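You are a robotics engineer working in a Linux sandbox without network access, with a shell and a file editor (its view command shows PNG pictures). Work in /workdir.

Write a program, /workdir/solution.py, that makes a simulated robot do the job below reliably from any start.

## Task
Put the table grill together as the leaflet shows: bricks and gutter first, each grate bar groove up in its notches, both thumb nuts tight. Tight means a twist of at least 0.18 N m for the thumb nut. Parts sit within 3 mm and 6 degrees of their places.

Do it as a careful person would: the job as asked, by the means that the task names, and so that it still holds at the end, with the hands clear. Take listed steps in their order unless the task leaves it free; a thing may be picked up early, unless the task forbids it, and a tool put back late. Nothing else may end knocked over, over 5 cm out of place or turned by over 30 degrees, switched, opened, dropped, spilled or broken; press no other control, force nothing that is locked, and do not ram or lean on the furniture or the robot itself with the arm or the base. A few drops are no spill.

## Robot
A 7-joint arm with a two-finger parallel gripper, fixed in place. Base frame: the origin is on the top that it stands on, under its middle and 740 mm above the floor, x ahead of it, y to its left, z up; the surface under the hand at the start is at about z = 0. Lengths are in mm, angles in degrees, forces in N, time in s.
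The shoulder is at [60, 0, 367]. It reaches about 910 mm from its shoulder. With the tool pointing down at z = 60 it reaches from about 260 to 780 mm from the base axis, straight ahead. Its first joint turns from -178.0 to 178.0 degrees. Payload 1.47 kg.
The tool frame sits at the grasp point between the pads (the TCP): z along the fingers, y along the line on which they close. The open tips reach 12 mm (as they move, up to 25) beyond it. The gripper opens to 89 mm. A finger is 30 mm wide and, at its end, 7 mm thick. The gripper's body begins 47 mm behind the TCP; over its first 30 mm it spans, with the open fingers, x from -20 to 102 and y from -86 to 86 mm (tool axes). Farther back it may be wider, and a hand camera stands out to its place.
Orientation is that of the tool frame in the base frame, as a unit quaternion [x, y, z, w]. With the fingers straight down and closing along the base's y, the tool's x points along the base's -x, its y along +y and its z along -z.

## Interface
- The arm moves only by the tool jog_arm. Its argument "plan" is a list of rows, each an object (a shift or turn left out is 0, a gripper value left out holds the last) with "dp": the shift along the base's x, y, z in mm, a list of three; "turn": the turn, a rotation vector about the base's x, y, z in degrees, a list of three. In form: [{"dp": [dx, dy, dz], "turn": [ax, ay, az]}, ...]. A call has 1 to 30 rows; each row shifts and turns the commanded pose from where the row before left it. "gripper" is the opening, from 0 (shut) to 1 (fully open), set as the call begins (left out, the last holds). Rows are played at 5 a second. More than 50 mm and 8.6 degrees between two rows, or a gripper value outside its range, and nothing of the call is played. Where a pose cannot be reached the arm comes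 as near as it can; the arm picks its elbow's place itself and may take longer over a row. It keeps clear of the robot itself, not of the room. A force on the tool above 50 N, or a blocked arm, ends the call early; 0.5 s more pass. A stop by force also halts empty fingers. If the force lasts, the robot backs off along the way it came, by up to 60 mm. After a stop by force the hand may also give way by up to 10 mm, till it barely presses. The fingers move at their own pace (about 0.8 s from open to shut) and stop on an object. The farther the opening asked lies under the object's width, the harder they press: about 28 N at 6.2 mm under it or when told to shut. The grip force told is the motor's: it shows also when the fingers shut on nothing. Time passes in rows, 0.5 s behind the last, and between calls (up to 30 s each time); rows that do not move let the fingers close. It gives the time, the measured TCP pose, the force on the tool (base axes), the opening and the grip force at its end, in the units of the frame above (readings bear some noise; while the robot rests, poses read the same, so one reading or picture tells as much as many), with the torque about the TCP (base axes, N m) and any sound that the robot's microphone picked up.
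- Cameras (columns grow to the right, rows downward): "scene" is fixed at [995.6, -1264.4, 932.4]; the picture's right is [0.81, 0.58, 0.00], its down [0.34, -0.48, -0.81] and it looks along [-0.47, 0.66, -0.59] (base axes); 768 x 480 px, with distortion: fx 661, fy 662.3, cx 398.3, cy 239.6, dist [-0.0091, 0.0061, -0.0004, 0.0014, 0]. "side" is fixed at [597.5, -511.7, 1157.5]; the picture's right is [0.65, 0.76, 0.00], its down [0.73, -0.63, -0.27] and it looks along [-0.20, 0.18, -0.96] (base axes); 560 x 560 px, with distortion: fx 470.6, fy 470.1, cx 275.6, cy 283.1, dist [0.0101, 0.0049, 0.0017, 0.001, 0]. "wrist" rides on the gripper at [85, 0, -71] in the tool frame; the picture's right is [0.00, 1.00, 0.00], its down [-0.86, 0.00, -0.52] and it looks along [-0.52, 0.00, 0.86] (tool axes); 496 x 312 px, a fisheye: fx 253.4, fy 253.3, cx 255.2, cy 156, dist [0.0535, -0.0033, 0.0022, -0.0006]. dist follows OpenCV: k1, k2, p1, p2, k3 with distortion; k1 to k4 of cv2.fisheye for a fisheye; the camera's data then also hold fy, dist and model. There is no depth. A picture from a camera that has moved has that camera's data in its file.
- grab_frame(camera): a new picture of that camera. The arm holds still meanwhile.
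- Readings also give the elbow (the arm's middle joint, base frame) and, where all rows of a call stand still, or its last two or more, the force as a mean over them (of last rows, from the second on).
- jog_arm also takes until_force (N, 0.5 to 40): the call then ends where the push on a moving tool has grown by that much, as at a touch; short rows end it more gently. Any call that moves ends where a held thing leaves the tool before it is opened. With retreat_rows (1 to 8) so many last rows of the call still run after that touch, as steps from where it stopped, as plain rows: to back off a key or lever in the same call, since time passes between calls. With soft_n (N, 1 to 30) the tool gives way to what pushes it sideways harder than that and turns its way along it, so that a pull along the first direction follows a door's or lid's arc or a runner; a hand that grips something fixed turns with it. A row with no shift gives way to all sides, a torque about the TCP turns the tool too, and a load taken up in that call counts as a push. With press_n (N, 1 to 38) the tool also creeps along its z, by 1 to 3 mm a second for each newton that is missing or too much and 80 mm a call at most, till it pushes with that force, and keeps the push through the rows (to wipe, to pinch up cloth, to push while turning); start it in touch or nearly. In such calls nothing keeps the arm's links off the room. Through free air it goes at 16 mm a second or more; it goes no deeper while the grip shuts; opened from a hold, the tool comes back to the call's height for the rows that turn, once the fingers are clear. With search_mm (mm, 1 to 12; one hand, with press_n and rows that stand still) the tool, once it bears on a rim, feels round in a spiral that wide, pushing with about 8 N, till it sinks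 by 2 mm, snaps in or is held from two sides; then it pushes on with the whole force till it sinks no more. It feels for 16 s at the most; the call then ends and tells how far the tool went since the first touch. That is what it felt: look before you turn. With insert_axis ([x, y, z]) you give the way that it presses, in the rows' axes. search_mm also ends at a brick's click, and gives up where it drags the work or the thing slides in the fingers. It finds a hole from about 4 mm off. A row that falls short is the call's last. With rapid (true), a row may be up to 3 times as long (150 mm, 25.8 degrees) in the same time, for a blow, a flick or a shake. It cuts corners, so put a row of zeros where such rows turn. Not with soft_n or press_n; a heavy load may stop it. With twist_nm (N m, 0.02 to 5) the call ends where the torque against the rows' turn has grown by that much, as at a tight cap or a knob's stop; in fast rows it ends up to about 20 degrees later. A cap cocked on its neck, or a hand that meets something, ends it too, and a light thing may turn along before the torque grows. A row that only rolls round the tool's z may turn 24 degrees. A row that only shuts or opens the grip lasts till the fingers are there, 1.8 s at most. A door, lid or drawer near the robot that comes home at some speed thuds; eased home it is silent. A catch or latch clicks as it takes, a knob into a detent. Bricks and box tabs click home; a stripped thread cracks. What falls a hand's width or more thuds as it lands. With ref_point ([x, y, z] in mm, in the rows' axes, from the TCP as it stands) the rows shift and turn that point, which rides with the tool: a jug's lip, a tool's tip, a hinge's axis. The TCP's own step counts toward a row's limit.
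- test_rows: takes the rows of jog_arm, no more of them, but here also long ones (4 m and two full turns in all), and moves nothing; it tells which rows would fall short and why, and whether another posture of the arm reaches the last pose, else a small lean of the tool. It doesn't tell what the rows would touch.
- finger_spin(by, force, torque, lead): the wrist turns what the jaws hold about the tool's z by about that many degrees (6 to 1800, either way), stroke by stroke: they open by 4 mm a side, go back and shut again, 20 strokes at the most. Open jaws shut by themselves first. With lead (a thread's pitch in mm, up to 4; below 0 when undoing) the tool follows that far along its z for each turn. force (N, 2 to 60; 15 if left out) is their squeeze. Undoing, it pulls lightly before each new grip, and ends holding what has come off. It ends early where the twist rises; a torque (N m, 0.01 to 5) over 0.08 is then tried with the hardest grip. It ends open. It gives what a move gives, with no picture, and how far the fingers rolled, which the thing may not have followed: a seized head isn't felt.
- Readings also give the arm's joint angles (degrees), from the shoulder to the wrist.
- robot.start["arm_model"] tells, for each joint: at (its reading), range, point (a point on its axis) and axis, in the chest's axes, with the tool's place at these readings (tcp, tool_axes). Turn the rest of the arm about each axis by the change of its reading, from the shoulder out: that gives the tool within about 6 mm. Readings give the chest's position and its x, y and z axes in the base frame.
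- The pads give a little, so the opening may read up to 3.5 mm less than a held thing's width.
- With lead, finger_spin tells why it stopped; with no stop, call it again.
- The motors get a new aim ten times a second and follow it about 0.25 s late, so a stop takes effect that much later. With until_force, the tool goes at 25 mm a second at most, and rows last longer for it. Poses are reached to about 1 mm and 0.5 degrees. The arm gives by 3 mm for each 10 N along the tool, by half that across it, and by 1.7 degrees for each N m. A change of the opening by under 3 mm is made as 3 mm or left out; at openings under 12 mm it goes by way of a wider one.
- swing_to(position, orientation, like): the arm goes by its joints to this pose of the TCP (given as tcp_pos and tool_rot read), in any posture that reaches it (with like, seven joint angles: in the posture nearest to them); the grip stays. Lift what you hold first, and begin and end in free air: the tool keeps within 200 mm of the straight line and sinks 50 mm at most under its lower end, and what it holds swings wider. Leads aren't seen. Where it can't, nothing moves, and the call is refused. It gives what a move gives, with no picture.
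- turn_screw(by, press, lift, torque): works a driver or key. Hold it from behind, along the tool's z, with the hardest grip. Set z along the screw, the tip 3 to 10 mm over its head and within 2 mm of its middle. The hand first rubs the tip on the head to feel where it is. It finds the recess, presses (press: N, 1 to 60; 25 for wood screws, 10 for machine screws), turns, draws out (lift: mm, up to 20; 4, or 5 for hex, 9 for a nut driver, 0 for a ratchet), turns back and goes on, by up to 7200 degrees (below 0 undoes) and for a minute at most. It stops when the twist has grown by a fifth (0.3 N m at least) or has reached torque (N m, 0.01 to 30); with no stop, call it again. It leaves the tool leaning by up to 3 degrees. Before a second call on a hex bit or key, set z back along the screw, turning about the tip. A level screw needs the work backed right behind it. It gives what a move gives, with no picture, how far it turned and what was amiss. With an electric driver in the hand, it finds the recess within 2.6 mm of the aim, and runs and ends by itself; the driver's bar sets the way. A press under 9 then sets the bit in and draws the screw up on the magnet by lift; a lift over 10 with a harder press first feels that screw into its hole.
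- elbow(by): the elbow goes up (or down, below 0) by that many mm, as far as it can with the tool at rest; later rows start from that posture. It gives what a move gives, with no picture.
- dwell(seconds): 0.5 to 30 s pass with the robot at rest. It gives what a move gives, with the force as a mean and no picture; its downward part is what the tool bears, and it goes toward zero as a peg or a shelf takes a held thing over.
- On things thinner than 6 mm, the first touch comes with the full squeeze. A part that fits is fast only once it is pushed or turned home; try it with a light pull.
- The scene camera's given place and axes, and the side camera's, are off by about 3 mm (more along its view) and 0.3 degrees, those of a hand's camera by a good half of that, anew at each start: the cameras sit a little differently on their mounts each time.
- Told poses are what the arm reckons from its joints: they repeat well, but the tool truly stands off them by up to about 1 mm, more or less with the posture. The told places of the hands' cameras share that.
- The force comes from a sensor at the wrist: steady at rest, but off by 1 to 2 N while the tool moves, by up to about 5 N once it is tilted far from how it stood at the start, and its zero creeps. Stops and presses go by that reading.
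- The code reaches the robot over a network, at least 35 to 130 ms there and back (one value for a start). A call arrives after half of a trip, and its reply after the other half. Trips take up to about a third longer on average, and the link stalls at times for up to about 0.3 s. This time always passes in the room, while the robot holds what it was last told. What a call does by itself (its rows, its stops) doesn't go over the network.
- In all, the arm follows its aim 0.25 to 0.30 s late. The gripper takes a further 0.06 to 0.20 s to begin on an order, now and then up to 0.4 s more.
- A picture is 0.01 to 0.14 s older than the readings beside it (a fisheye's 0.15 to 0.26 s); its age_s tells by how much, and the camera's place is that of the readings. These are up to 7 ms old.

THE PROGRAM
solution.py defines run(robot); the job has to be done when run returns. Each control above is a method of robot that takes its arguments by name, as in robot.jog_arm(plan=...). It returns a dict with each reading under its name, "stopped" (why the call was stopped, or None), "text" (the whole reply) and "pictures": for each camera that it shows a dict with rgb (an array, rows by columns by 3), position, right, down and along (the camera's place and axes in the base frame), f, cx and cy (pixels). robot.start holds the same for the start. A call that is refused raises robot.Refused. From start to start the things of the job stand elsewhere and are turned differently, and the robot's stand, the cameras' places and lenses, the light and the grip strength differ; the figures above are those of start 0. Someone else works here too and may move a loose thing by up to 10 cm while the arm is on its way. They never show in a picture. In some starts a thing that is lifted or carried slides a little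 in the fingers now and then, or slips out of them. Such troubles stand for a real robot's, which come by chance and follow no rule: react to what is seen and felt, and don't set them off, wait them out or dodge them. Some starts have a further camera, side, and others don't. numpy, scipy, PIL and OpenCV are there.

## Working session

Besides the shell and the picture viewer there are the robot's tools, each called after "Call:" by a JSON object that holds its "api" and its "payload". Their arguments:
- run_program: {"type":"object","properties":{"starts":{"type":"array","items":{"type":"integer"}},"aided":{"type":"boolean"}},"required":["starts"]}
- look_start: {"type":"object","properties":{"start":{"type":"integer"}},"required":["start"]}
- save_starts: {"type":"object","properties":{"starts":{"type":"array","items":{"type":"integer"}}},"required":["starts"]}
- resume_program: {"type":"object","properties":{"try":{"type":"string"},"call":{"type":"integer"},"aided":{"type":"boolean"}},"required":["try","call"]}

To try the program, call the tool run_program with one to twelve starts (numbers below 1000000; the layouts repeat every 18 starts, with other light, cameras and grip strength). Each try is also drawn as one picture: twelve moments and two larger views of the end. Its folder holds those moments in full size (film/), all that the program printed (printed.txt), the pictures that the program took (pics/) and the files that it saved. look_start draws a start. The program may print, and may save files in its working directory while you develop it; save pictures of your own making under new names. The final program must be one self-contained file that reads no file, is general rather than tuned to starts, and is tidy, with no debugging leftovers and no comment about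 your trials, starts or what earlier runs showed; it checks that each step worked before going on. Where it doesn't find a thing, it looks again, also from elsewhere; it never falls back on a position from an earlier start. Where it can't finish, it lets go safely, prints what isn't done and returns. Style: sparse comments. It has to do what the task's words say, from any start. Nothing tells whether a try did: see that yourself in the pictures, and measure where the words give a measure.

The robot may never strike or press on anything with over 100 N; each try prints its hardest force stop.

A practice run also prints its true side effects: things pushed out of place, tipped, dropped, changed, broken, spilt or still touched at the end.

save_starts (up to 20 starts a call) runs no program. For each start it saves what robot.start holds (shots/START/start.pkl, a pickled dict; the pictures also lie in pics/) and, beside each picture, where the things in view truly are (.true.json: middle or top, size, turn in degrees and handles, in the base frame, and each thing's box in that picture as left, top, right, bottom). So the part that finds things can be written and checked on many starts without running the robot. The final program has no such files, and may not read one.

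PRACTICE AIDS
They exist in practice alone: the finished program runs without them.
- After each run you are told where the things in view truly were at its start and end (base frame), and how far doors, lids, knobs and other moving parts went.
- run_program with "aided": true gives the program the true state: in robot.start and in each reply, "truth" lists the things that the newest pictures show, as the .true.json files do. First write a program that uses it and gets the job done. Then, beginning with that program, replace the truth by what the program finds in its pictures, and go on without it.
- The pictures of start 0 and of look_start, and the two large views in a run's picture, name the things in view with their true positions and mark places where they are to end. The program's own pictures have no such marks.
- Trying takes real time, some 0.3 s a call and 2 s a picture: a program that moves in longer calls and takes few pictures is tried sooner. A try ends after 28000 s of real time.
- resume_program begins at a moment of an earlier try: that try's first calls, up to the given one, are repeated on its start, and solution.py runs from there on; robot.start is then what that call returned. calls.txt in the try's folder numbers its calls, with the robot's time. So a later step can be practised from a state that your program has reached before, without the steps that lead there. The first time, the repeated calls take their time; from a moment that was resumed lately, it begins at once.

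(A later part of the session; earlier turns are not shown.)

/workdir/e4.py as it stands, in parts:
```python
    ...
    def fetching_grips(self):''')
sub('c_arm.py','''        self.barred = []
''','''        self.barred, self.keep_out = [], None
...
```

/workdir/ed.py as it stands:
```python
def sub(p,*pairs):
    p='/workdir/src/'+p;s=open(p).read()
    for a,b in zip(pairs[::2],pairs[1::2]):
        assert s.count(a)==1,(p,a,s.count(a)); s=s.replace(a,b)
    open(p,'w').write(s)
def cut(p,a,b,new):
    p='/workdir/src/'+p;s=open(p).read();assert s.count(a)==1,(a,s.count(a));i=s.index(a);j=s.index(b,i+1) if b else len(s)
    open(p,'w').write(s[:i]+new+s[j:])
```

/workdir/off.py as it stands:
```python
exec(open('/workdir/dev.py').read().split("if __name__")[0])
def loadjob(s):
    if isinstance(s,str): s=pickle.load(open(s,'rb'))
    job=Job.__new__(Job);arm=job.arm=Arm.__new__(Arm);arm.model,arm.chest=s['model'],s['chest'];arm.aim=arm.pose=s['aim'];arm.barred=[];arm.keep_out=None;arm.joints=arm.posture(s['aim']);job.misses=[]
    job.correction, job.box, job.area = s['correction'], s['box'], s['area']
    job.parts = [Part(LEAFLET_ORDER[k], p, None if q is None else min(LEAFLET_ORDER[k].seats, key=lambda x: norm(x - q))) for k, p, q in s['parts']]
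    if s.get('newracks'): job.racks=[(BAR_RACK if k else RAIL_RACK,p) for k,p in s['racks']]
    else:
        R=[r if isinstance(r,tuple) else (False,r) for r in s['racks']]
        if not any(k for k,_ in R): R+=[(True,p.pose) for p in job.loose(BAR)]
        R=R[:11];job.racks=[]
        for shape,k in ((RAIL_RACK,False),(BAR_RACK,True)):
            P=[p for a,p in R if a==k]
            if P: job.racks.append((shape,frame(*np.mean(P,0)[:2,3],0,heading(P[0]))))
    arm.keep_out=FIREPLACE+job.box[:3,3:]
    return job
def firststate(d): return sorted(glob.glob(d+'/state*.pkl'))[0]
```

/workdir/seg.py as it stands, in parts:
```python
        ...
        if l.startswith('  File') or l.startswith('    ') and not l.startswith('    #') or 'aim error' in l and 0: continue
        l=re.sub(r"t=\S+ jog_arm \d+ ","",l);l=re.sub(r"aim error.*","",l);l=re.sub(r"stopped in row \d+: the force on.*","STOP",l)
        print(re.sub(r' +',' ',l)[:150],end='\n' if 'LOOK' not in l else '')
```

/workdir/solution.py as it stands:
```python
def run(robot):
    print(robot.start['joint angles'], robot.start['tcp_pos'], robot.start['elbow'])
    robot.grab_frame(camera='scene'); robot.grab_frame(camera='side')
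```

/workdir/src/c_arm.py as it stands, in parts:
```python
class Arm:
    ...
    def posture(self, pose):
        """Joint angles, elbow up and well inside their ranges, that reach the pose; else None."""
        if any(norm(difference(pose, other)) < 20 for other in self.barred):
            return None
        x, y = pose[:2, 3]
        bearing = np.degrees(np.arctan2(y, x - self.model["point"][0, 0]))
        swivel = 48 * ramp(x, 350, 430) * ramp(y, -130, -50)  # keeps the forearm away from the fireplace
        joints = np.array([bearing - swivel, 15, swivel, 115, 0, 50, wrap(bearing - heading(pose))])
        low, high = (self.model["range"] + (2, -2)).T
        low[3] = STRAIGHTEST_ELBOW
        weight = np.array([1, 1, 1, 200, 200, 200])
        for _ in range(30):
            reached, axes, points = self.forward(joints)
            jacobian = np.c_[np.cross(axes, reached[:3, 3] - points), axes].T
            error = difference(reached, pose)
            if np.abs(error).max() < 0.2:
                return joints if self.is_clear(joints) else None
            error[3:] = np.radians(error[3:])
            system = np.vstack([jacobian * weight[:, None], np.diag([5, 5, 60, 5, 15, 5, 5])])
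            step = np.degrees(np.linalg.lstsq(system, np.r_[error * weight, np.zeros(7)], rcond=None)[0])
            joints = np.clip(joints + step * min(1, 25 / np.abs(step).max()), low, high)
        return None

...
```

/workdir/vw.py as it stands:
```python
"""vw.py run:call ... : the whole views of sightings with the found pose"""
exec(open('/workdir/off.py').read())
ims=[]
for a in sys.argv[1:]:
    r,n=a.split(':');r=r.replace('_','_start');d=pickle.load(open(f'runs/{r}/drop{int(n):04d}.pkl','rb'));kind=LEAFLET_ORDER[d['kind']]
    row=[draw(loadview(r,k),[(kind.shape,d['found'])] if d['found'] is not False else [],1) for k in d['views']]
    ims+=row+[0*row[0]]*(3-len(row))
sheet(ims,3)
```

```bash
cd /workdir && python - <<'EOF'
from ed import *
sub('c_arm.py','''        low[3] = STRAIGHTEST_ELBOW
''','''        low[3] = STRAIGHTEST_ELBOW
        low[6], high[6] = low[6] + swivel / 3, high[6] - swivel / 3  # near its end the robot would swing the elbow out
''')
EOF
for r in 042_start12 042_start9; do echo $r; awk '/^FORCED notched/{f=1} f' runs/$r/log.txt | grep "plan notched rail grip\|'gripper': 0.0}\|left the tool\|^TRANSFER\|^SHOVE\|force on the tool" | grep -v "until_force': 1.5" | sed 's/stopped in row//; s/the commanded pose is//; s/jog_arm//; s/the force on the tool changed by as much as was ask/FORCE/' | cut -c1-165 | head -34; done
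```

```text
042_start12
  plan notched rail grip 798 take psi 160 give psi 132
    #190 t=394.1  3 {'gripper': 0.0} p=[394.6, -230.8, 29.0] w=28.8/27.9 F=[0.5, -0.4, 0.0] M=[0.05, 0.07, 0.01]  hardest press of base, trunk or arm so far=38 N sto
    #192 t=398.1  24 {'until_force': 9} p=[394.7, -228.6, 79.4] w=28.8/27.6 F=[2.7, 0.8, -8.9] M=[0.15, -0.01, 0.03]  5: FORCEe hardest press of base, trunk or arm s
TRANSFER False [ 224.1 -413.3  103. ] h -48 tilt 90 y_z 1.00
  plan notched rail grip 798 take psi 160 give psi 132
    #214 t=468.4  3 {'gripper': 0.0} p=[393.7, -229.2, 29.7] w=28.8/28.2 F=[0.4, -0.5, 0.5] M=[0.06, 0.08, -0.02]  hardest press of base, trunk or arm so far=38 N st
    #216 t=472.9  24 {'until_force': 9} p=[393.8, -229.6, 107.8] w=0.0/22.8 F=[0.5, -0.3, -0.4] M=[0.04, 0.09, 0.0]  9: the held thing left the tool;   hardest press
  plan notched rail grip 796 take psi 159 give psi 132
    #234 t=541.2  3 {'gripper': 0.0} p=[397.1, -220.9, 26.4] w=28.8/27.7 F=[0.3, -0.8, 0.7] M=[0.15, 0.19, 0.0]  hardest press of base, trunk or arm so far=38 N stop
    #238 t=551.1 swing_to 0 {} p=[379.3, -302.6, 185.6] w=0.0/22.6 F=[-0.8, -2.7, 0.9] M=[0.31, -0.07, 0.02] J=[-31   7 -12 134   0  38 166] the held thing left the 
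  plan notched rail grip 678 take psi -93 give psi -110
    #266 t=652.4  3 {'gripper': 0.0} p=[333.8, -187.2, 85.1] w=20.0/28.2 F=[0.5, 2.4, 3.1] M=[0.15, -0.01, 0.01]  hardest press of base, trunk or arm so far=38 N sto
TRANSFER False [ 207.7 -326.9  103. ] h -110 tilt 90 y_z 1.00
  plan notched rail grip 783 take psi 92 give psi 70
    #287 t=715.5  3 {'gripper': 0.0} p=[327.7, -166.3, 73.6] w=28.8/27.8 F=[0.3, -1.0, 0.0] M=[0.15, 0.02, -0.01]  hardest press of base, trunk or arm so far=38 N st
    #289 t=720.5  22 {'until_force': 9} p=[327.7, -166.8, 171.2] w=0.0/20.3 F=[0.6, -1.0, 0.1] M=[0.14, 0.08, 0.01]  12: the held thing left the tool;  hardest press
  plan notched rail grip 453 take psi 109 give psi 70
    #307 t=775.0  3 {'gripper': 0.0} p=[314.0, -191.1, 86.1] w=20.0/28.1 F=[3.2, 0.4, 1.6] M=[0.2, 0.07, 0.04]  hardest press of base, trunk or arm so far=38 N stops
TRANSFER False [ 207.7 -326.9  103. ] h 70 tilt 90 y_z -1.00
  plan notched rail grip 462 take psi 109 give psi -110
    #328 t=835.1  3 {'gripper': 0.0} p=[311.1, -183.6, 75.9] w=5.9/28.0 F=[-1.6, -3.1, 0.0] M=[0.23, 0.17, 0.09]  hardest press of base, trunk or arm so far=38 N sto
TRANSFER False [ 207.7 -326.9  103. ] h -110 tilt 90 y_z -1.00
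    #432 t=1254.7  3 {'gripper': 0.0} p=[323.1, -245.9, 204.4] w=0.0/21.3 F=[0.8, -1.1, 0.6] M=[0.11, 0.07, 0.01]  hardest press of base, trunk or arm so far=38 N st
    #438 t=1272.6  6 {'until_force': 10} p=[312.7, -186.5, 90.8] w=0.0/20.8 F=[0.5, -0.8, 1.3] M=[0.21, 0.04, -0.02]  4: FORCEe hardest press of base, trunk or arm s
SHOVE notched rail [ 311.45 -188.39   87.31] [15.   25.98]
    #471 t=1395.1  3 {'gripper': 0.0} p=[319.3, -247.2, 204.0] w=0.0/22.6 F=[0.6, -1.0, 0.7] M=[0.06, 0.05, 0.02]  hardest press of base, trunk or arm so far=38 N st
SHOVE notched rail [ 291.06 -175.51   80.43] [-15.   0.]
    #502 t=1523.3  3 {'gripper': 0.0} p=[323.2, -106.1, 203.9] w=0.0/21.9 F=[1.0, -1.0, 0.1] M=[0.09, 0.12, -0.01]  hardest press of base, trunk or arm so far=38 N s
SHOVE notched rail [ 332.82 -261.84  106.05] [15.  0.]
    #556 t=1715.1  3 {'gripper': 0.0} p=[313.4, -230.4, 203.7] w=0.0/23.4 F=[1.0, -0.7, 0.2] M=[0.05, 0.14, 0.05]  hardest press of base, trunk or arm so far=38 N st
    #562 t=1735.9  5 {'until_force': 10} p=[312.2, -184.7, 90.3] w=0.0/22.7 F=[-0.3, 3.7, 5.5] M=[0.1, 0.05, 0.01]  4: FORCEe hardest press of base, trunk or arm so 
SHOVE notched rail [ 311.89 -188.33   87.22] [ 0. 30.]
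    #575 t=1780.0  3 {'gripper': 0.0} p=[320.0, -246.9, 204.5] w=0.0/22.6 F=[0.7, -0.7, 0.5] M=[0.03, 0.1, 0.02]  hardest press of base, trunk or arm so far=38 N sto
    #581 t=1801.1  5 {'until_force': 10} p=[299.7, -194.4, 83.3] w=0.0/22.8 F=[-2.2, -1.1, 4.6] M=[0.0, 0.05, -0.04]  5: FORCEe hardest press of base, trunk or arm s
042_start9
    #173 t=350.4  3 {'gripper': 0.0} p=[325.5, -176.9, 204.1] w=0.0/16.1 F=[-0.1, -0.1, -0.3] M=[0.04, -0.03, -0.01] 
SHOVE notched rail [ 419.62 -145.55   30.36] [ 22.5  -38.97]
  plan notched rail grip 885 take psi -13 give psi -60
    #216 t=460.5  3 {'gripper': 0.0} p=[421.4, -176.3, 26.5] w=28.8/20.6 F=[-0.1, 0.3, 0.4] M=[0.09, 0.12, -0.1] 
    #217 t=463.3  8 {'until_force': 9} p=[421.3, -176.0, 61.1] w=28.8/20.9 F=[0.4, 0.2, -6.5] M=[0.1, 0.04, 0.0]  8: FORCEe
TRANSFER False [ 215.4 -330.9  103. ] h 120 tilt 90 y_z -1.00
  plan notched rail grip 885 take psi -13 give psi -60
    #239 t=528.6  3 {'gripper': 0.0} p=[421.0, -177.4, 26.3] w=28.8/21.0 F=[-0.2, -0.1, -0.1] M=[0.03, -0.05, -0.06] 
    #240 t=531.1  8 {'until_force': 9} p=[421.2, -177.5, 60.9] w=28.8/21.6 F=[-0.1, -0.1, -2.1] M=[0.01, -0.08, -0.02]  8: FORCEe
TRANSFER False [ 215.4 -330.9  103. ] h 120 tilt 90 y_z -1.00
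    #255 t=581.3  3 {'gripper': 0.0} p=[303.9, -198.5, 204.7] w=0.0/17.2 F=[-0.1, -0.2, -0.4] M=[0.07, -0.04, 0.01] 
SHOVE notched rail [ 447.   -184.58   30.36] [12.99 -7.5 ]
    #279 t=664.4  3 {'gripper': 0.0} p=[408.8, -179.4, 204.1] w=0.0/17.2 F=[-0.5, -0.5, -0.3] M=[0.09, -0.07, -0.02] 
    #285 t=686.2  4 {'until_force': 10} p=[409.9, -177.3, 30.7] w=0.0/17.1 F=[0.0, -0.4, -0.6] M=[0.07, -0.02, 0.02]  4: FORCEe
SHOVE notched rail [ 408.71 -176.16   30.36] [ -0. -15.]
    #298 t=730.4  3 {'gripper': 0.0} p=[318.1, -202.7, 204.0] w=0.0/17.1 F=[-0.2, -0.1, -0.5] M=[0.05, -0.06, 0.01] 
SHOVE notched rail [ 409.32 -177.72   30.36] [ 7.5  12.99]
  plan notched rail grip 855 take psi -13 give psi -60
    #329 t=812.1  3 {'gripper': 0.0} p=[405.8, -163.3, 26.4] w=28.8/21.2 F=[-0.1, 0.2, -0.3] M=[0.08, -0.03, -0.01] 
    #331 t=815.3  24 {'until_force': 9} p=[405.5, -163.6, 81.3] w=0.0/17.1 F=[-0.1, -0.4, -0.2] M=[0.06, -0.03, 0.01]  4: the held thing left the tool;  
    #342 t=856.5  3 {'gripper': 0.0} p=[312.3, -170.8, 204.2] w=0.0/17.5 F=[-0.2, -0.4, -0.7] M=[0.07, -0.07, 0.01] 
SHOVE notched rail [ 414.5  -194.18   30.36] [-7.5  12.99]
    #366 t=926.9  3 {'gripper': 0.0} p=[323.2, -117.0, 204.4] w=0.0/16.5 F=[0.1, -0.2, -0.6] M=[0.0, 0.0, -0.01] 
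SHOVE notched rail [ 459.04 -199.8    30.36] [-15.   0.]
    #390 t=997.4  3 {'gripper': 0.0} p=[299.9, -197.0, 204.5] w=0.0/17.0 F=[0.1, -0.2, -0.6] M=[0.04, -0.02, -0.01] 
SHOVE notched rail [ 447.79 -200.77   30.36] [15.   25.98]
  plan notched rail grip 735 take psi -17 give psi -60
    #425 t=1087.8  3 {'gripper': 0.0} p=[438.2, -170.5, 26.4] w=28.8/21.0 F=[-0.1, -0.2, -0.5] M=[0.01, -0.05, -0.05] 
    #429 t=1097.2 swing_to 0 {} p=[405.5, -241.4, 181.4] w=0.0/11.5 F=[-6.4, -14.3, -1.7] M=[1.42, -0.45, -0.04] J=[-29   5  -5 138  -1  38  -5] the held thing left 
  plan notched rail grip 769 take psi -57 give psi -122
    #457 t=1194.8  3 {'gripper': 0.0} p=[392.3, -117.7, 34.6] w=28.8/20.7 F=[0.2, 0.3, -0.2] M=[-0.05, 0.0, -0.04] 
    #461 t=1204.5 swing_to 0 {} p=[350.9, -148.1, 187.2] w=0.0/16.7 F=[-0.1, 0.6, -1.3] M=[-0.11, -0.04, -0.01] J=[-42 -20  22 167 -20  21  72] the held thing left t
  plan notched rail grip 772 take psi 131 give psi -122
    #489 t=1286.5  3 {'gripper': 0.0} p=[423.8, -166.7, 34.1] w=27.5/21.2 F=[-0.4, 0.5, 2.7] M=[-0.02, 0.03, -0.16] 
```

```bash
cd /workdir && rm -f v/a.png; python vw.py 042_12:$(ls runs/042_start12 | grep drop | head -2 | tail -1 | tr -dc 0-9) 042_9:$(ls runs/042_start9 | grep drop | head -2 | tail -1| tr -dc 0-9) 042_13:$(ls runs/042_start13 | grep drop | head -1 | tr -dc 0-9)  042_10:360
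```

```text
(no output)
```

```bash
cd /workdir && ls && wc -l src/*.py && cat mk.sh mkf.sh && ls runs | tail -30
```

```text
ba.py
base.py
bench.pkl
bench.py
bench_old.pkl
bias.py
boxF.pkl
boxfit.pkl
boxfit_old.pkl
cal.pkl
cand.pkl
cand.py
cp.py
dbox.py
dd.py
dev.py
dimfit.py
disc.pkl
disc2.pkl
dr.py
e1.py
e2.py
e3.py
e4.py
e5.py
ed.py
ev.py
fg.py
final_032.py
fp.py
geo.py
ghosts.pkl
ghosts.py
he0.npy
ih.py
ih2.py
ins.py
lean.py
lean2.py
lg.py
mk.sh
mkf.sh
mkx.sh
mont.py
off.py
pics
pl.py
rect.py
reg.py
rs.py
runs
sc.log
sc.pkl
sc.py
sc_old.pkl
se.pkl
se.py
se.txt
seg.py
shots
sl.pkl
sl.py
slides.py
sm.py
sn.py
solution.py
sq.py
sr.py
src
src_old020
src_old023
src_old025
src_old027
src_old028
src_old030
src_old031
src_old032
src_old037
src_old038
start0
sv.py
t.py
t2.py
t3.py
tgt.npy
tr.py
up.py
v
v1.py
vd.py
vw.py
x.py
   184 src/a_geometry.py
   294 src/b_models.py
   126 src/c_arm.py
   224 src/d_vision.py
   288 src/d_wfallen.py
   719 src/e_job.py
    14 src/f_run.py
    23 src/p_drag.py
   190 src/t_debug.py
    16 src/t_survey.py
     8 src/x1.py
  2086 total
#!/bin/bash
# mk.sh upto [resume state]
cd /workdir; cat src/[a-g]_*.py src/t_debug.py > solution.py; echo "UPTO=$1; RESUME='$2'; $3" >> solution.py; python -c "import ast;ast.parse(open('solution.py').read())"
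#!/bin/bash
cd /workdir; cat src/[a-g]_*.py > solution.py; python -c "import ast;ast.parse(open('solution.py').read())"; wc solution.py
037_start42
038_start48
038_start49
038_start50
038_start51
038_start52
038_start53
039_start54
039_start55
039_start56
039_start57
039_start58
039_start59
040_start58
041_start0
041_start1
041_start2
041_start3
041_start4
041_start5
042_start10
042_start11
042_start12
042_start13
042_start6
042_start7
042_start8
042_start9
043_start12
044_start2
```

```bash
cd /workdir && cat src/d_wfallen.py
```

```text
EDGES = np.array([pair for pair in itertools.combinations(range(8), 2) if pair[0] ^ pair[1] in (1, 2, 4)])


class Overview:
    """A view's features cast on a level plane, without the edges that the known things explain."""

    HEIGHT, CELLS = 40, np.array([190, 190])

    def __init__(self, view, centre, half, colour, things):
        self.eye, self.centre, self.half = view.camera[:3, 3], centre, half
        self.layers = plan_view(view, centre, self.HEIGHT, self.CELLS, colour)
        self.layers[..., 2] -= cv2.GaussianBlur(self.layers[..., 2], None, self.half[1:].max() * 2 / CELL)
        known = np.zeros_like(self.layers)
        for shape, pose in things:
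            if shape.edges is not None:
                points = apply(pose, shape.edges[:, :3])
                seen = view.shows(points, things)
                starts, ends = (self.cast(points + k * shape.edges[:, 3:] @ pose[:3, :3].T)[seen] for k in (-1.5, 1.5))
                for start, end in zip(starts, ends):
                    twice = complex(np.exp(2j * np.arctan2(*(end - start)[::-1])))
                    cv2.line(known, start.round().astype(int), end.round().astype(int), (twice.real, twice.imag, 0), 3)
        self.layers -= known * np.maximum((known * self.layers).sum(2, keepdims=True), 0)

    def cast(self, points):
        rays = points - self.eye
        spots = self.eye[:2] + rays[..., :2] * (self.HEIGHT - self.eye[2]) / np.minimum(rays[..., 2:], -20)
        return ((spots - self.centre) / CELL + self.CELLS).astype(np.float32)

    def along(self, starts, ends, count):
        """The mean features along lines."""
        shares = ((np.arange(count) + 0.5) / count).astype(np.float32)
        return sum(cv2.remap(self.layers, starts + share * (ends - starts), None, cv2.INTER_LINEAR)
                   for share in shares) / count

    def support(self, poses):
        """How well the view shows the part's bounding box with its middle at each of these poses."""
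        turns, middles = poses[:, :3, :3], poses[:, None, :3, 3]
        corners = self.cast(CORNERS * self.half @ turns.transpose(0, 2, 1) + middles)
        eye, faces = (self.eye - middles) @ turns, CORNERS[EDGES].sum(1) / 2
        seen = (eye * faces > self.half).any(2)
        score = 0
        for edges, count, weight in ((faces[:, 0] == 0, 8, 0.6), (faces[:, 0] != 0, 2, 0.4)):
            starts, ends = corners[:, EDGES[edges, 0]], corners[:, EDGES[edges, 1]]
            cos, sin, _ = self.along(starts, ends, count).transpose(2, 0, 1)
            x, y = (ends - starts).transpose(2, 0, 1)
            length = np.hypot(x, y) * seen[:, edges] + 1e-3
            match = (cos * (x * x - y * y) + 2 * sin * x * y) / (x * x + y * y + 1)
            score += weight * (match * length).sum(1) / length.sum(1)
        inner = (corners + corners.reshape(-1, 2, 4, 2).mean(2).repeat(4, 1)) / 2
        return score + 0.7 * self.along(inner[:, :4], inner[:, 4:], 5)[..., 2].mean(1)


class Relief:
    """The heights of the known things around a spot, spread a little sideways."""

    CELLS = 200

    def __init__(self, centre, things):
        self.centre, heights = centre, np.zeros((2 * self.CELLS, 2 * self.CELLS), np.float32)
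        boxes = [apply(pose, list(itertools.product(*box))) for shape, pose in things for box in shape.solid]
        for corners in sorted(boxes, key=lambda corners: corners[:, 2].max()):
            cv2.fillConvexPoly(heights, hull(self.cast(corners)), corners[:, 2].max())
        self.heights = cv2.dilate(heights, np.ones((7, 7)))

    def cast(self, points):
        return ((points[..., :2] - self.centre) / CELL + self.CELLS).astype(np.float32)

    def hover(self, poses, half):
        """For boxes with their middles at these poses, how far the less supported half is from resting on something."""
        count = int(half[0] / 12) + 1
        spine = np.array(list(itertools.product(np.linspace(-1, 1, 2 * count + 1), (-1, 1), (-1, 1)))) * half
        points = spine.astype(np.float32) @ poses[:, :3, :3].transpose(0, 2, 1) + poses[:, None, :3, 3]
        gaps = points[..., 2] - cv2.remap(self.heights, self.cast(points), None, cv2.INTER_NEAREST)
        upended = np.abs(poses[:, 2, 0]) * half[0] > half[0] - half[1:].min()
        return np.where(upended, gaps.min(1), np.maximum(gaps[:, :-4 * count].min(1), gaps[:, 4 * count:].min(1)))


def contrast(views, shape, pose, things, least):
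    """How clearly the views show the shape's edges, from 0 to 1; None if less than a share of them is in sight."""
    traces = Traces.joined(view.traces(shape, pose, things, 1.2) for view in views)
    if traces and len(traces.points) > least * len(shape.edges):
        offset, weight = traces.nearest(1.2)
        return np.mean(np.sqrt(weight) * np.exp(-offset ** 2))
    return None


def hollowness(views, kind, pose, things):
    """Above 0 if the views show the part's top darker in its hollows than at both rims; below 0 if it is flat."""
    _, width, height = kind.size
    y, x = np.meshgrid(np.linspace(-1, 1, 21) * (width / 2 + 1), kind.hollows)
    points, dips = apply(pose, np.dstack([x, y, np.full_like(x, height)])), []
    for view in views:
        _, aside, above = apply(inv(pose), view.camera[:3, 3])
        if above > abs(aside):
            grey = view.sample(view.image, view.project(points)).sum(2)[view.shows(points[:, 10], things)] + 30
            dips.extend(np.minimum(grey[:, :6].max(1), grey[:, -6:].max(1)) / grey[:, 5:-5].min(1) - 1)
    return np.clip(10 * np.percentile(dips, 40) - 0.9, -0.5, 0.5) if dips else 0


class Sighting:
    """Finds a fallen part, in any attitude, in views from several sides of where it is guessed to be."""

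    def __init__(self, views, kind, guess, things):
        self.views, self.kind, self.things = views, kind, things
        self.half = (kind.size - (0, 0, kind.teeth)) / 2
        self.middle = frame(z=self.half[2])
        self.guess, self.spot = guess @ self.middle, kind.middle(guess)[:2]
        self.overviews = [Overview(view, self.spot, self.half, kind.colour, things) for view in views]
        self.relief = Relief(self.spot, things)
        self.random = np.random.default_rng(0)

    def scatter(self, count):
        """Random poses for the part's middle."""
        chance = np.array([np.exp(-size[2] / 25) for _, size in self.kind.lies])
        lies = np.array([lie[:3, :3].T for lie, _ in self.kind.lies])
        leaning, random = self.random.random(count) < 0.6, self.random
        angles = np.c_[random.uniform(-180, 180, count), random.normal(0, 18, (count, 2)) * leaning[:, None]]
        turns = Rotation.from_euler("ZYX", angles, degrees=True).as_matrix() @ random.choice(lies, count, p=chance / chance.sum())
        heights = np.abs(turns[:, 2]) @ self.half + 100 * random.random(count) ** 2
        return rigid(np.c_[self.spot + random.normal(0, 55, (count, 2)), heights], turns)

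    def beneath(self, count):
        """Random poses for the part's middle if it has come straight down."""
        changes = self.random.normal(size=(count, 6)) * (5, 5, 0, 0, 2, 3)
        changes[:, 3] = self.random.uniform(-180, 180, count) * (self.random.random(count) < 0.5)
        poses = self.guess @ from_vector(changes * (1, 1, 1, 0, 1, 1)) @ from_vector(changes * (0, 0, 0, 1, 0, 0))
        poses[:, 2, 3] -= self.relief.hover(poses, self.half) + self.random.uniform(-3, 20, count)
        return poses

    def oddity(self, poses):
        """The penalty for poses of the middle in which the part would sink into the table or hang in the air."""
        sunk = np.abs(poses[:, 2, :3]) @ self.half - poses[:, 2, 3]
        return np.maximum(sunk - 1.5, 0) / 20 + 0.3 * ramp(self.relief.hover(poses, self.half), 5, 17)

    def support(self, poses):
        return np.mean([overview.support(poses) for overview in self.overviews], 0) - self.oddity(poses)

    def leaders(self, poses, scores, count):
        """The best poses that differ from one another, and their scores."""
        order = np.argsort(-scores)
        axes = poses[order, :3, 0] * np.sign(poses[order, :1, 0])
        cells = np.c_[poses[order, :3, 3] / 12, axes * self.half[0] / 12].round()
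        chosen = order[np.sort(np.unique(cells, axis=0, return_index=True)[1])[:count]]
        return poses[chosen], scores[chosen]

    def discover(self):
        """Scores and poses, clear of the known things, where the views show the part; best first."""
        half = self.half
        spread = np.r_[half[0] / 8 + 2, 4, 4, np.degrees(4 / half[1:].max()), np.full(2, np.degrees(6 / half[0]))]
        batches = (draw(20000) for draw in [self.beneath] + 9 * [self.scatter])
        poses, scores = map(np.concatenate, zip(*(self.leaders(batch, self.support(batch), 100) for batch in batches)))
        for count in (1000, 500, 300, 200, 150, 100, 60, 40, 30, 20, 20, 20):
            poses, _ = self.leaders(poses, scores, count)
            tries = 12000 // len(poses)
            steps = self.random.normal(size=(len(poses), tries, 6)) * spread * np.linspace(0, 1.2, tries)[:, None]
            tried = poses[:, None] @ from_vector(steps.reshape(-1, 6)).reshape(-1, tries, 4, 4)
            scores = self.support(tried.reshape(-1, 4, 4)).reshape(-1, tries)
            poses, scores = tried[np.arange(len(tried)), scores.argmax(1)], scores.max(1)
        found = []
        for pose, score in zip(*self.leaders(poses, scores, 10)):
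            if (self.overlap(pose @ inv(self.middle)) < 5 and
                    all(norm((pose - other)[:3, 3]) > 15 or abs(pose[:3, 0] @ other[:3, 0]) < 0.95 for _, other in found)):
                found.append((score, pose))
        return [(score, pose @ inv(self.middle)) for score, pose in found]

    def overlap(self, pose):
        return -min(gap(self.kind.shape, pose, *thing, 0) for thing in self.things)

    def contrast(self, pose, edges):
        return contrast(self.views, self.kind.shape.showing(edges), pose, self.things, 0.33)

    def snap(self, pose):
        """Fits the part by its upper edges, as its sides may mirror the table. Returns the pose and its clarity."""
        shape, lever = self.kind.shape, np.maximum(self.half[[1, 0, 0]], 15)
        edges = shape.edges[(shape.edges[:, :3] - self.middle[:3, 3])[:, 1:] @ pose[2, 1:3] > -3.5]
        spread = np.r_[4, 3, 3, np.degrees(3 / lever)]
        pose, _ = refine(self.views, shape.showing(edges), pose, spread, self.things, self.middle)
        on_teeth = self.kind.teeth / 60 * ramp(tilt(pose), 100, 120)
        double = any(other is shape and norm((at - pose)[:2, 3]) < 20 and abs(at[:3, 0] @ pose[:3, 0]) > 0.99
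                     for other, at in self.things)
        doubt = self.oddity((pose @ self.middle)[None])[0] + on_teeth + 0.2 * double
        return pose, (self.contrast(pose, edges) or 0) - doubt

    def merit(self, pose, clarity):
        """The clarity of a fit, with what speaks for or against its side being up."""
        kind = self.kind
        marks, blanks = (None if edges is None else self.contrast(pose, edges) for edges in (kind.marks, kind.blanks))
        clarity += 0.15 if marks is None else marks - (0.4 if blanks is None else blanks)
        return clarity + (hollowness(self.views, kind, pose, self.things) if kind.hollows else 0)

    def settle(self, guess):
        """The pose that fits best from this guess, rolled as the part's marks tell, and its clarity."""
        kind = self.kind
        best, _ = max((self.snap(kind.rolled(guess, angle)) for angle in range(0, 360, 30)), key=lambda fit: fit[1])
        rolls = sorted((kind.rolled(best, angle) for angle in range(0, 360, 90)), key=tilt)
        if kind.teeth:
            rolls = [kind.rolled(best, angle) @ frame(x) for angle in (0, 180) for x in range(-42, 43, 6)]
        return max(map(self.snap, rolls[:2] if kind.reversible else rolls), key=lambda fit: self.merit(*fit))

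    def result(self):
        """The part's pose; None if the views don't show it."""
        fits = [(score, *self.settle(pose)) for score, pose in self.discover()[:3]]
        score, pose, clarity = max(fits, key=lambda fit: fit[0] + 2 * fit[2], default=(0, None, 0))
        return pose if clarity > 0.6 and score + clarity > max(self.kind.merit - 0.55, 1.05) else None


class NutSighting:
    """Finds a fallen nut by its brass outline and its dark hole."""

    AROUND = circle(0, 0, 1, 16)[:, :2]

    def __init__(self, views, kind, guess, things):
        self.views, self.kind, self.things, self.guess, self.spot = views, kind, things, guess, guess[:2, 3]
        self.layers = [np.dstack([self.brass(view), view.image[..., 1]]) for view in views]
        self.relief = Relief(self.spot, things)
        self.random = np.random.default_rng(0)

    def brass(self, view):
        """Where the picture shows brass, other than a nut that is known."""
        tint = brassy(*cv2.split(view.image + 1)) * view.clear
        for shape, pose in self.things:
            if shape is self.kind.shape:
                cv2.fillConvexPoly(tint, hull(view.project(apply(pose, shape.corners))), 0)
        return tint

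    def spots(self):
        """The places where the views agree best on a round patch of brass."""
        steps, tints = np.arange(-270, 271, 3), []
        places = np.stack(np.meshgrid(*(self.spot[:, None] + steps), range(7, 125, 3)), -1).reshape(len(steps), -1, 3)
        for view, layers in zip(self.views, self.layers):
            patches = cv2.GaussianBlur(layers[..., 0], None, 5) - cv2.GaussianBlur(layers[..., 0], None, 16)
            tints.append(view.sample(patches, view.project(places)))
        hover = places[..., 2] - cv2.remap(self.relief.heights, self.relief.cast(places), None, cv2.INTER_NEAREST)
        scores = np.mean(tints, 0) + np.sort(tints, 0)[-2] - ramp(hover, 15, 25)
        for _ in range(8):
            yield (place := places.reshape(-1, 3)[scores.argmax()])
            scores[norm((places - place) * (1, 1, 0.5), axis=2) < 13] = -1

    def likeness(self, middles, axes):
        scores, middles, axes = [], middles[:, None], axes[:, None]
        for view, layers in zip(self.views, self.layers):
            rays = unit(view.camera[:3, 3] - middles)
            side, facing = unit(np.cross(rays, axes)), (rays * axes).sum(2, keepdims=True)
            outward, flat = (self.AROUND[:, :1] * side + self.AROUND[:, 1:] * np.cross(normal, side) for normal in (rays, axes))
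            along = (outward * axes).sum(2, keepdims=True)
            rim = middles + 13 * unit(outward - along * axes) + 6 * np.sign(along) * axes
            hole = middles + np.where(facing > 0, 6, -10) * axes
            inside, outside, centre, face = (view.sample(layers, view.project(points)).mean(1) for points in (
                rim - 1.5 * outward, rim + 2.5 * outward, hole + 1.5 * flat, hole + 5.5 * flat))
            darkness = np.clip(2 * (face - centre)[:, 1] / (face[:, 1] + 30), -0.3, 1) * face[:, 0]
            scores.append((inside - outside)[:, 0] + 0.6 * darkness)
        return np.mean(scores, 0)

    def settle(self, place):
        """The score and the pose of the disc's middle that fit best about a place, with either face as its top."""
        middles, axes = place[None], np.array([[0, 0, 1]])
        for spread in (4, 3, 2, 1.5, 1, 0.6, 0.3):
            middles, axes = (np.repeat(each, 1500 // len(each), 0) for each in (middles, axes))
            middles = middles + self.random.normal(0, spread, middles.shape)
            axes = unit(axes + self.random.normal(0, spread ** 2 / 25 + 0.04, axes.shape))
            scores = self.likeness(middles, axes)
            best = np.argsort(-scores)[:30]
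            middles, axes = middles[best], axes[best]
        x, y, z = axes[0]
        return scores.max(), frame(*middles[0], *np.degrees([np.arctan2(y, x), np.arccos(z)]))

    def snap(self, middle):
        """Fits the nut by its rims. Returns its pose, with x the way it leans, and how well that fits."""
        pose, centre = middle @ frame(z=-10), frame(z=10)
        edges = np.vstack([self.kind.shape.edges, self.kind.marks])
        rims = self.kind.shape.showing(edges[(edges[:, 2] - 10) * pose[2, 2] > -4.5])  # its sides mirror the table
        for _ in range(2):
            pose, _ = refine(self.views, rims, pose, (3, 3, 3, 8, 8, 0), self.things, centre)
        pose = pose @ frame(yaw=np.degrees(np.arctan2(-pose[2, 1], -pose[2, 0])))
        return pose, contrast(self.views, rims, pose, self.things, 0.15) or 0

    def result(self):
        """The nut's pose; None if the views don't show it. One that has been laid down keeps its side."""
        fits = [(score, middle) for score, middle in map(self.settle, self.spots())
                if all(distance(apply(inv(pose), middle[None, :3, 3]), shape.solid)[0] > 2 for shape, pose in self.things)]
        score, middle = max(fits, key=lambda fit: fit[0], default=(0, None))
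        if score < 0.7:
            return None
        uprightness = 0.3 * self.guess[2, 2] * (self.guess[2, 3] < 30) - 0.06
        fits = (self.snap(guess @ frame(pitch=flip)) for guess in (middle, frame(*middle[:3, 3])) for flip in (0, 180))
        return max(fits, key=lambda fit: fit[1] + uprightness * fit[0][2, 2])[0]
```

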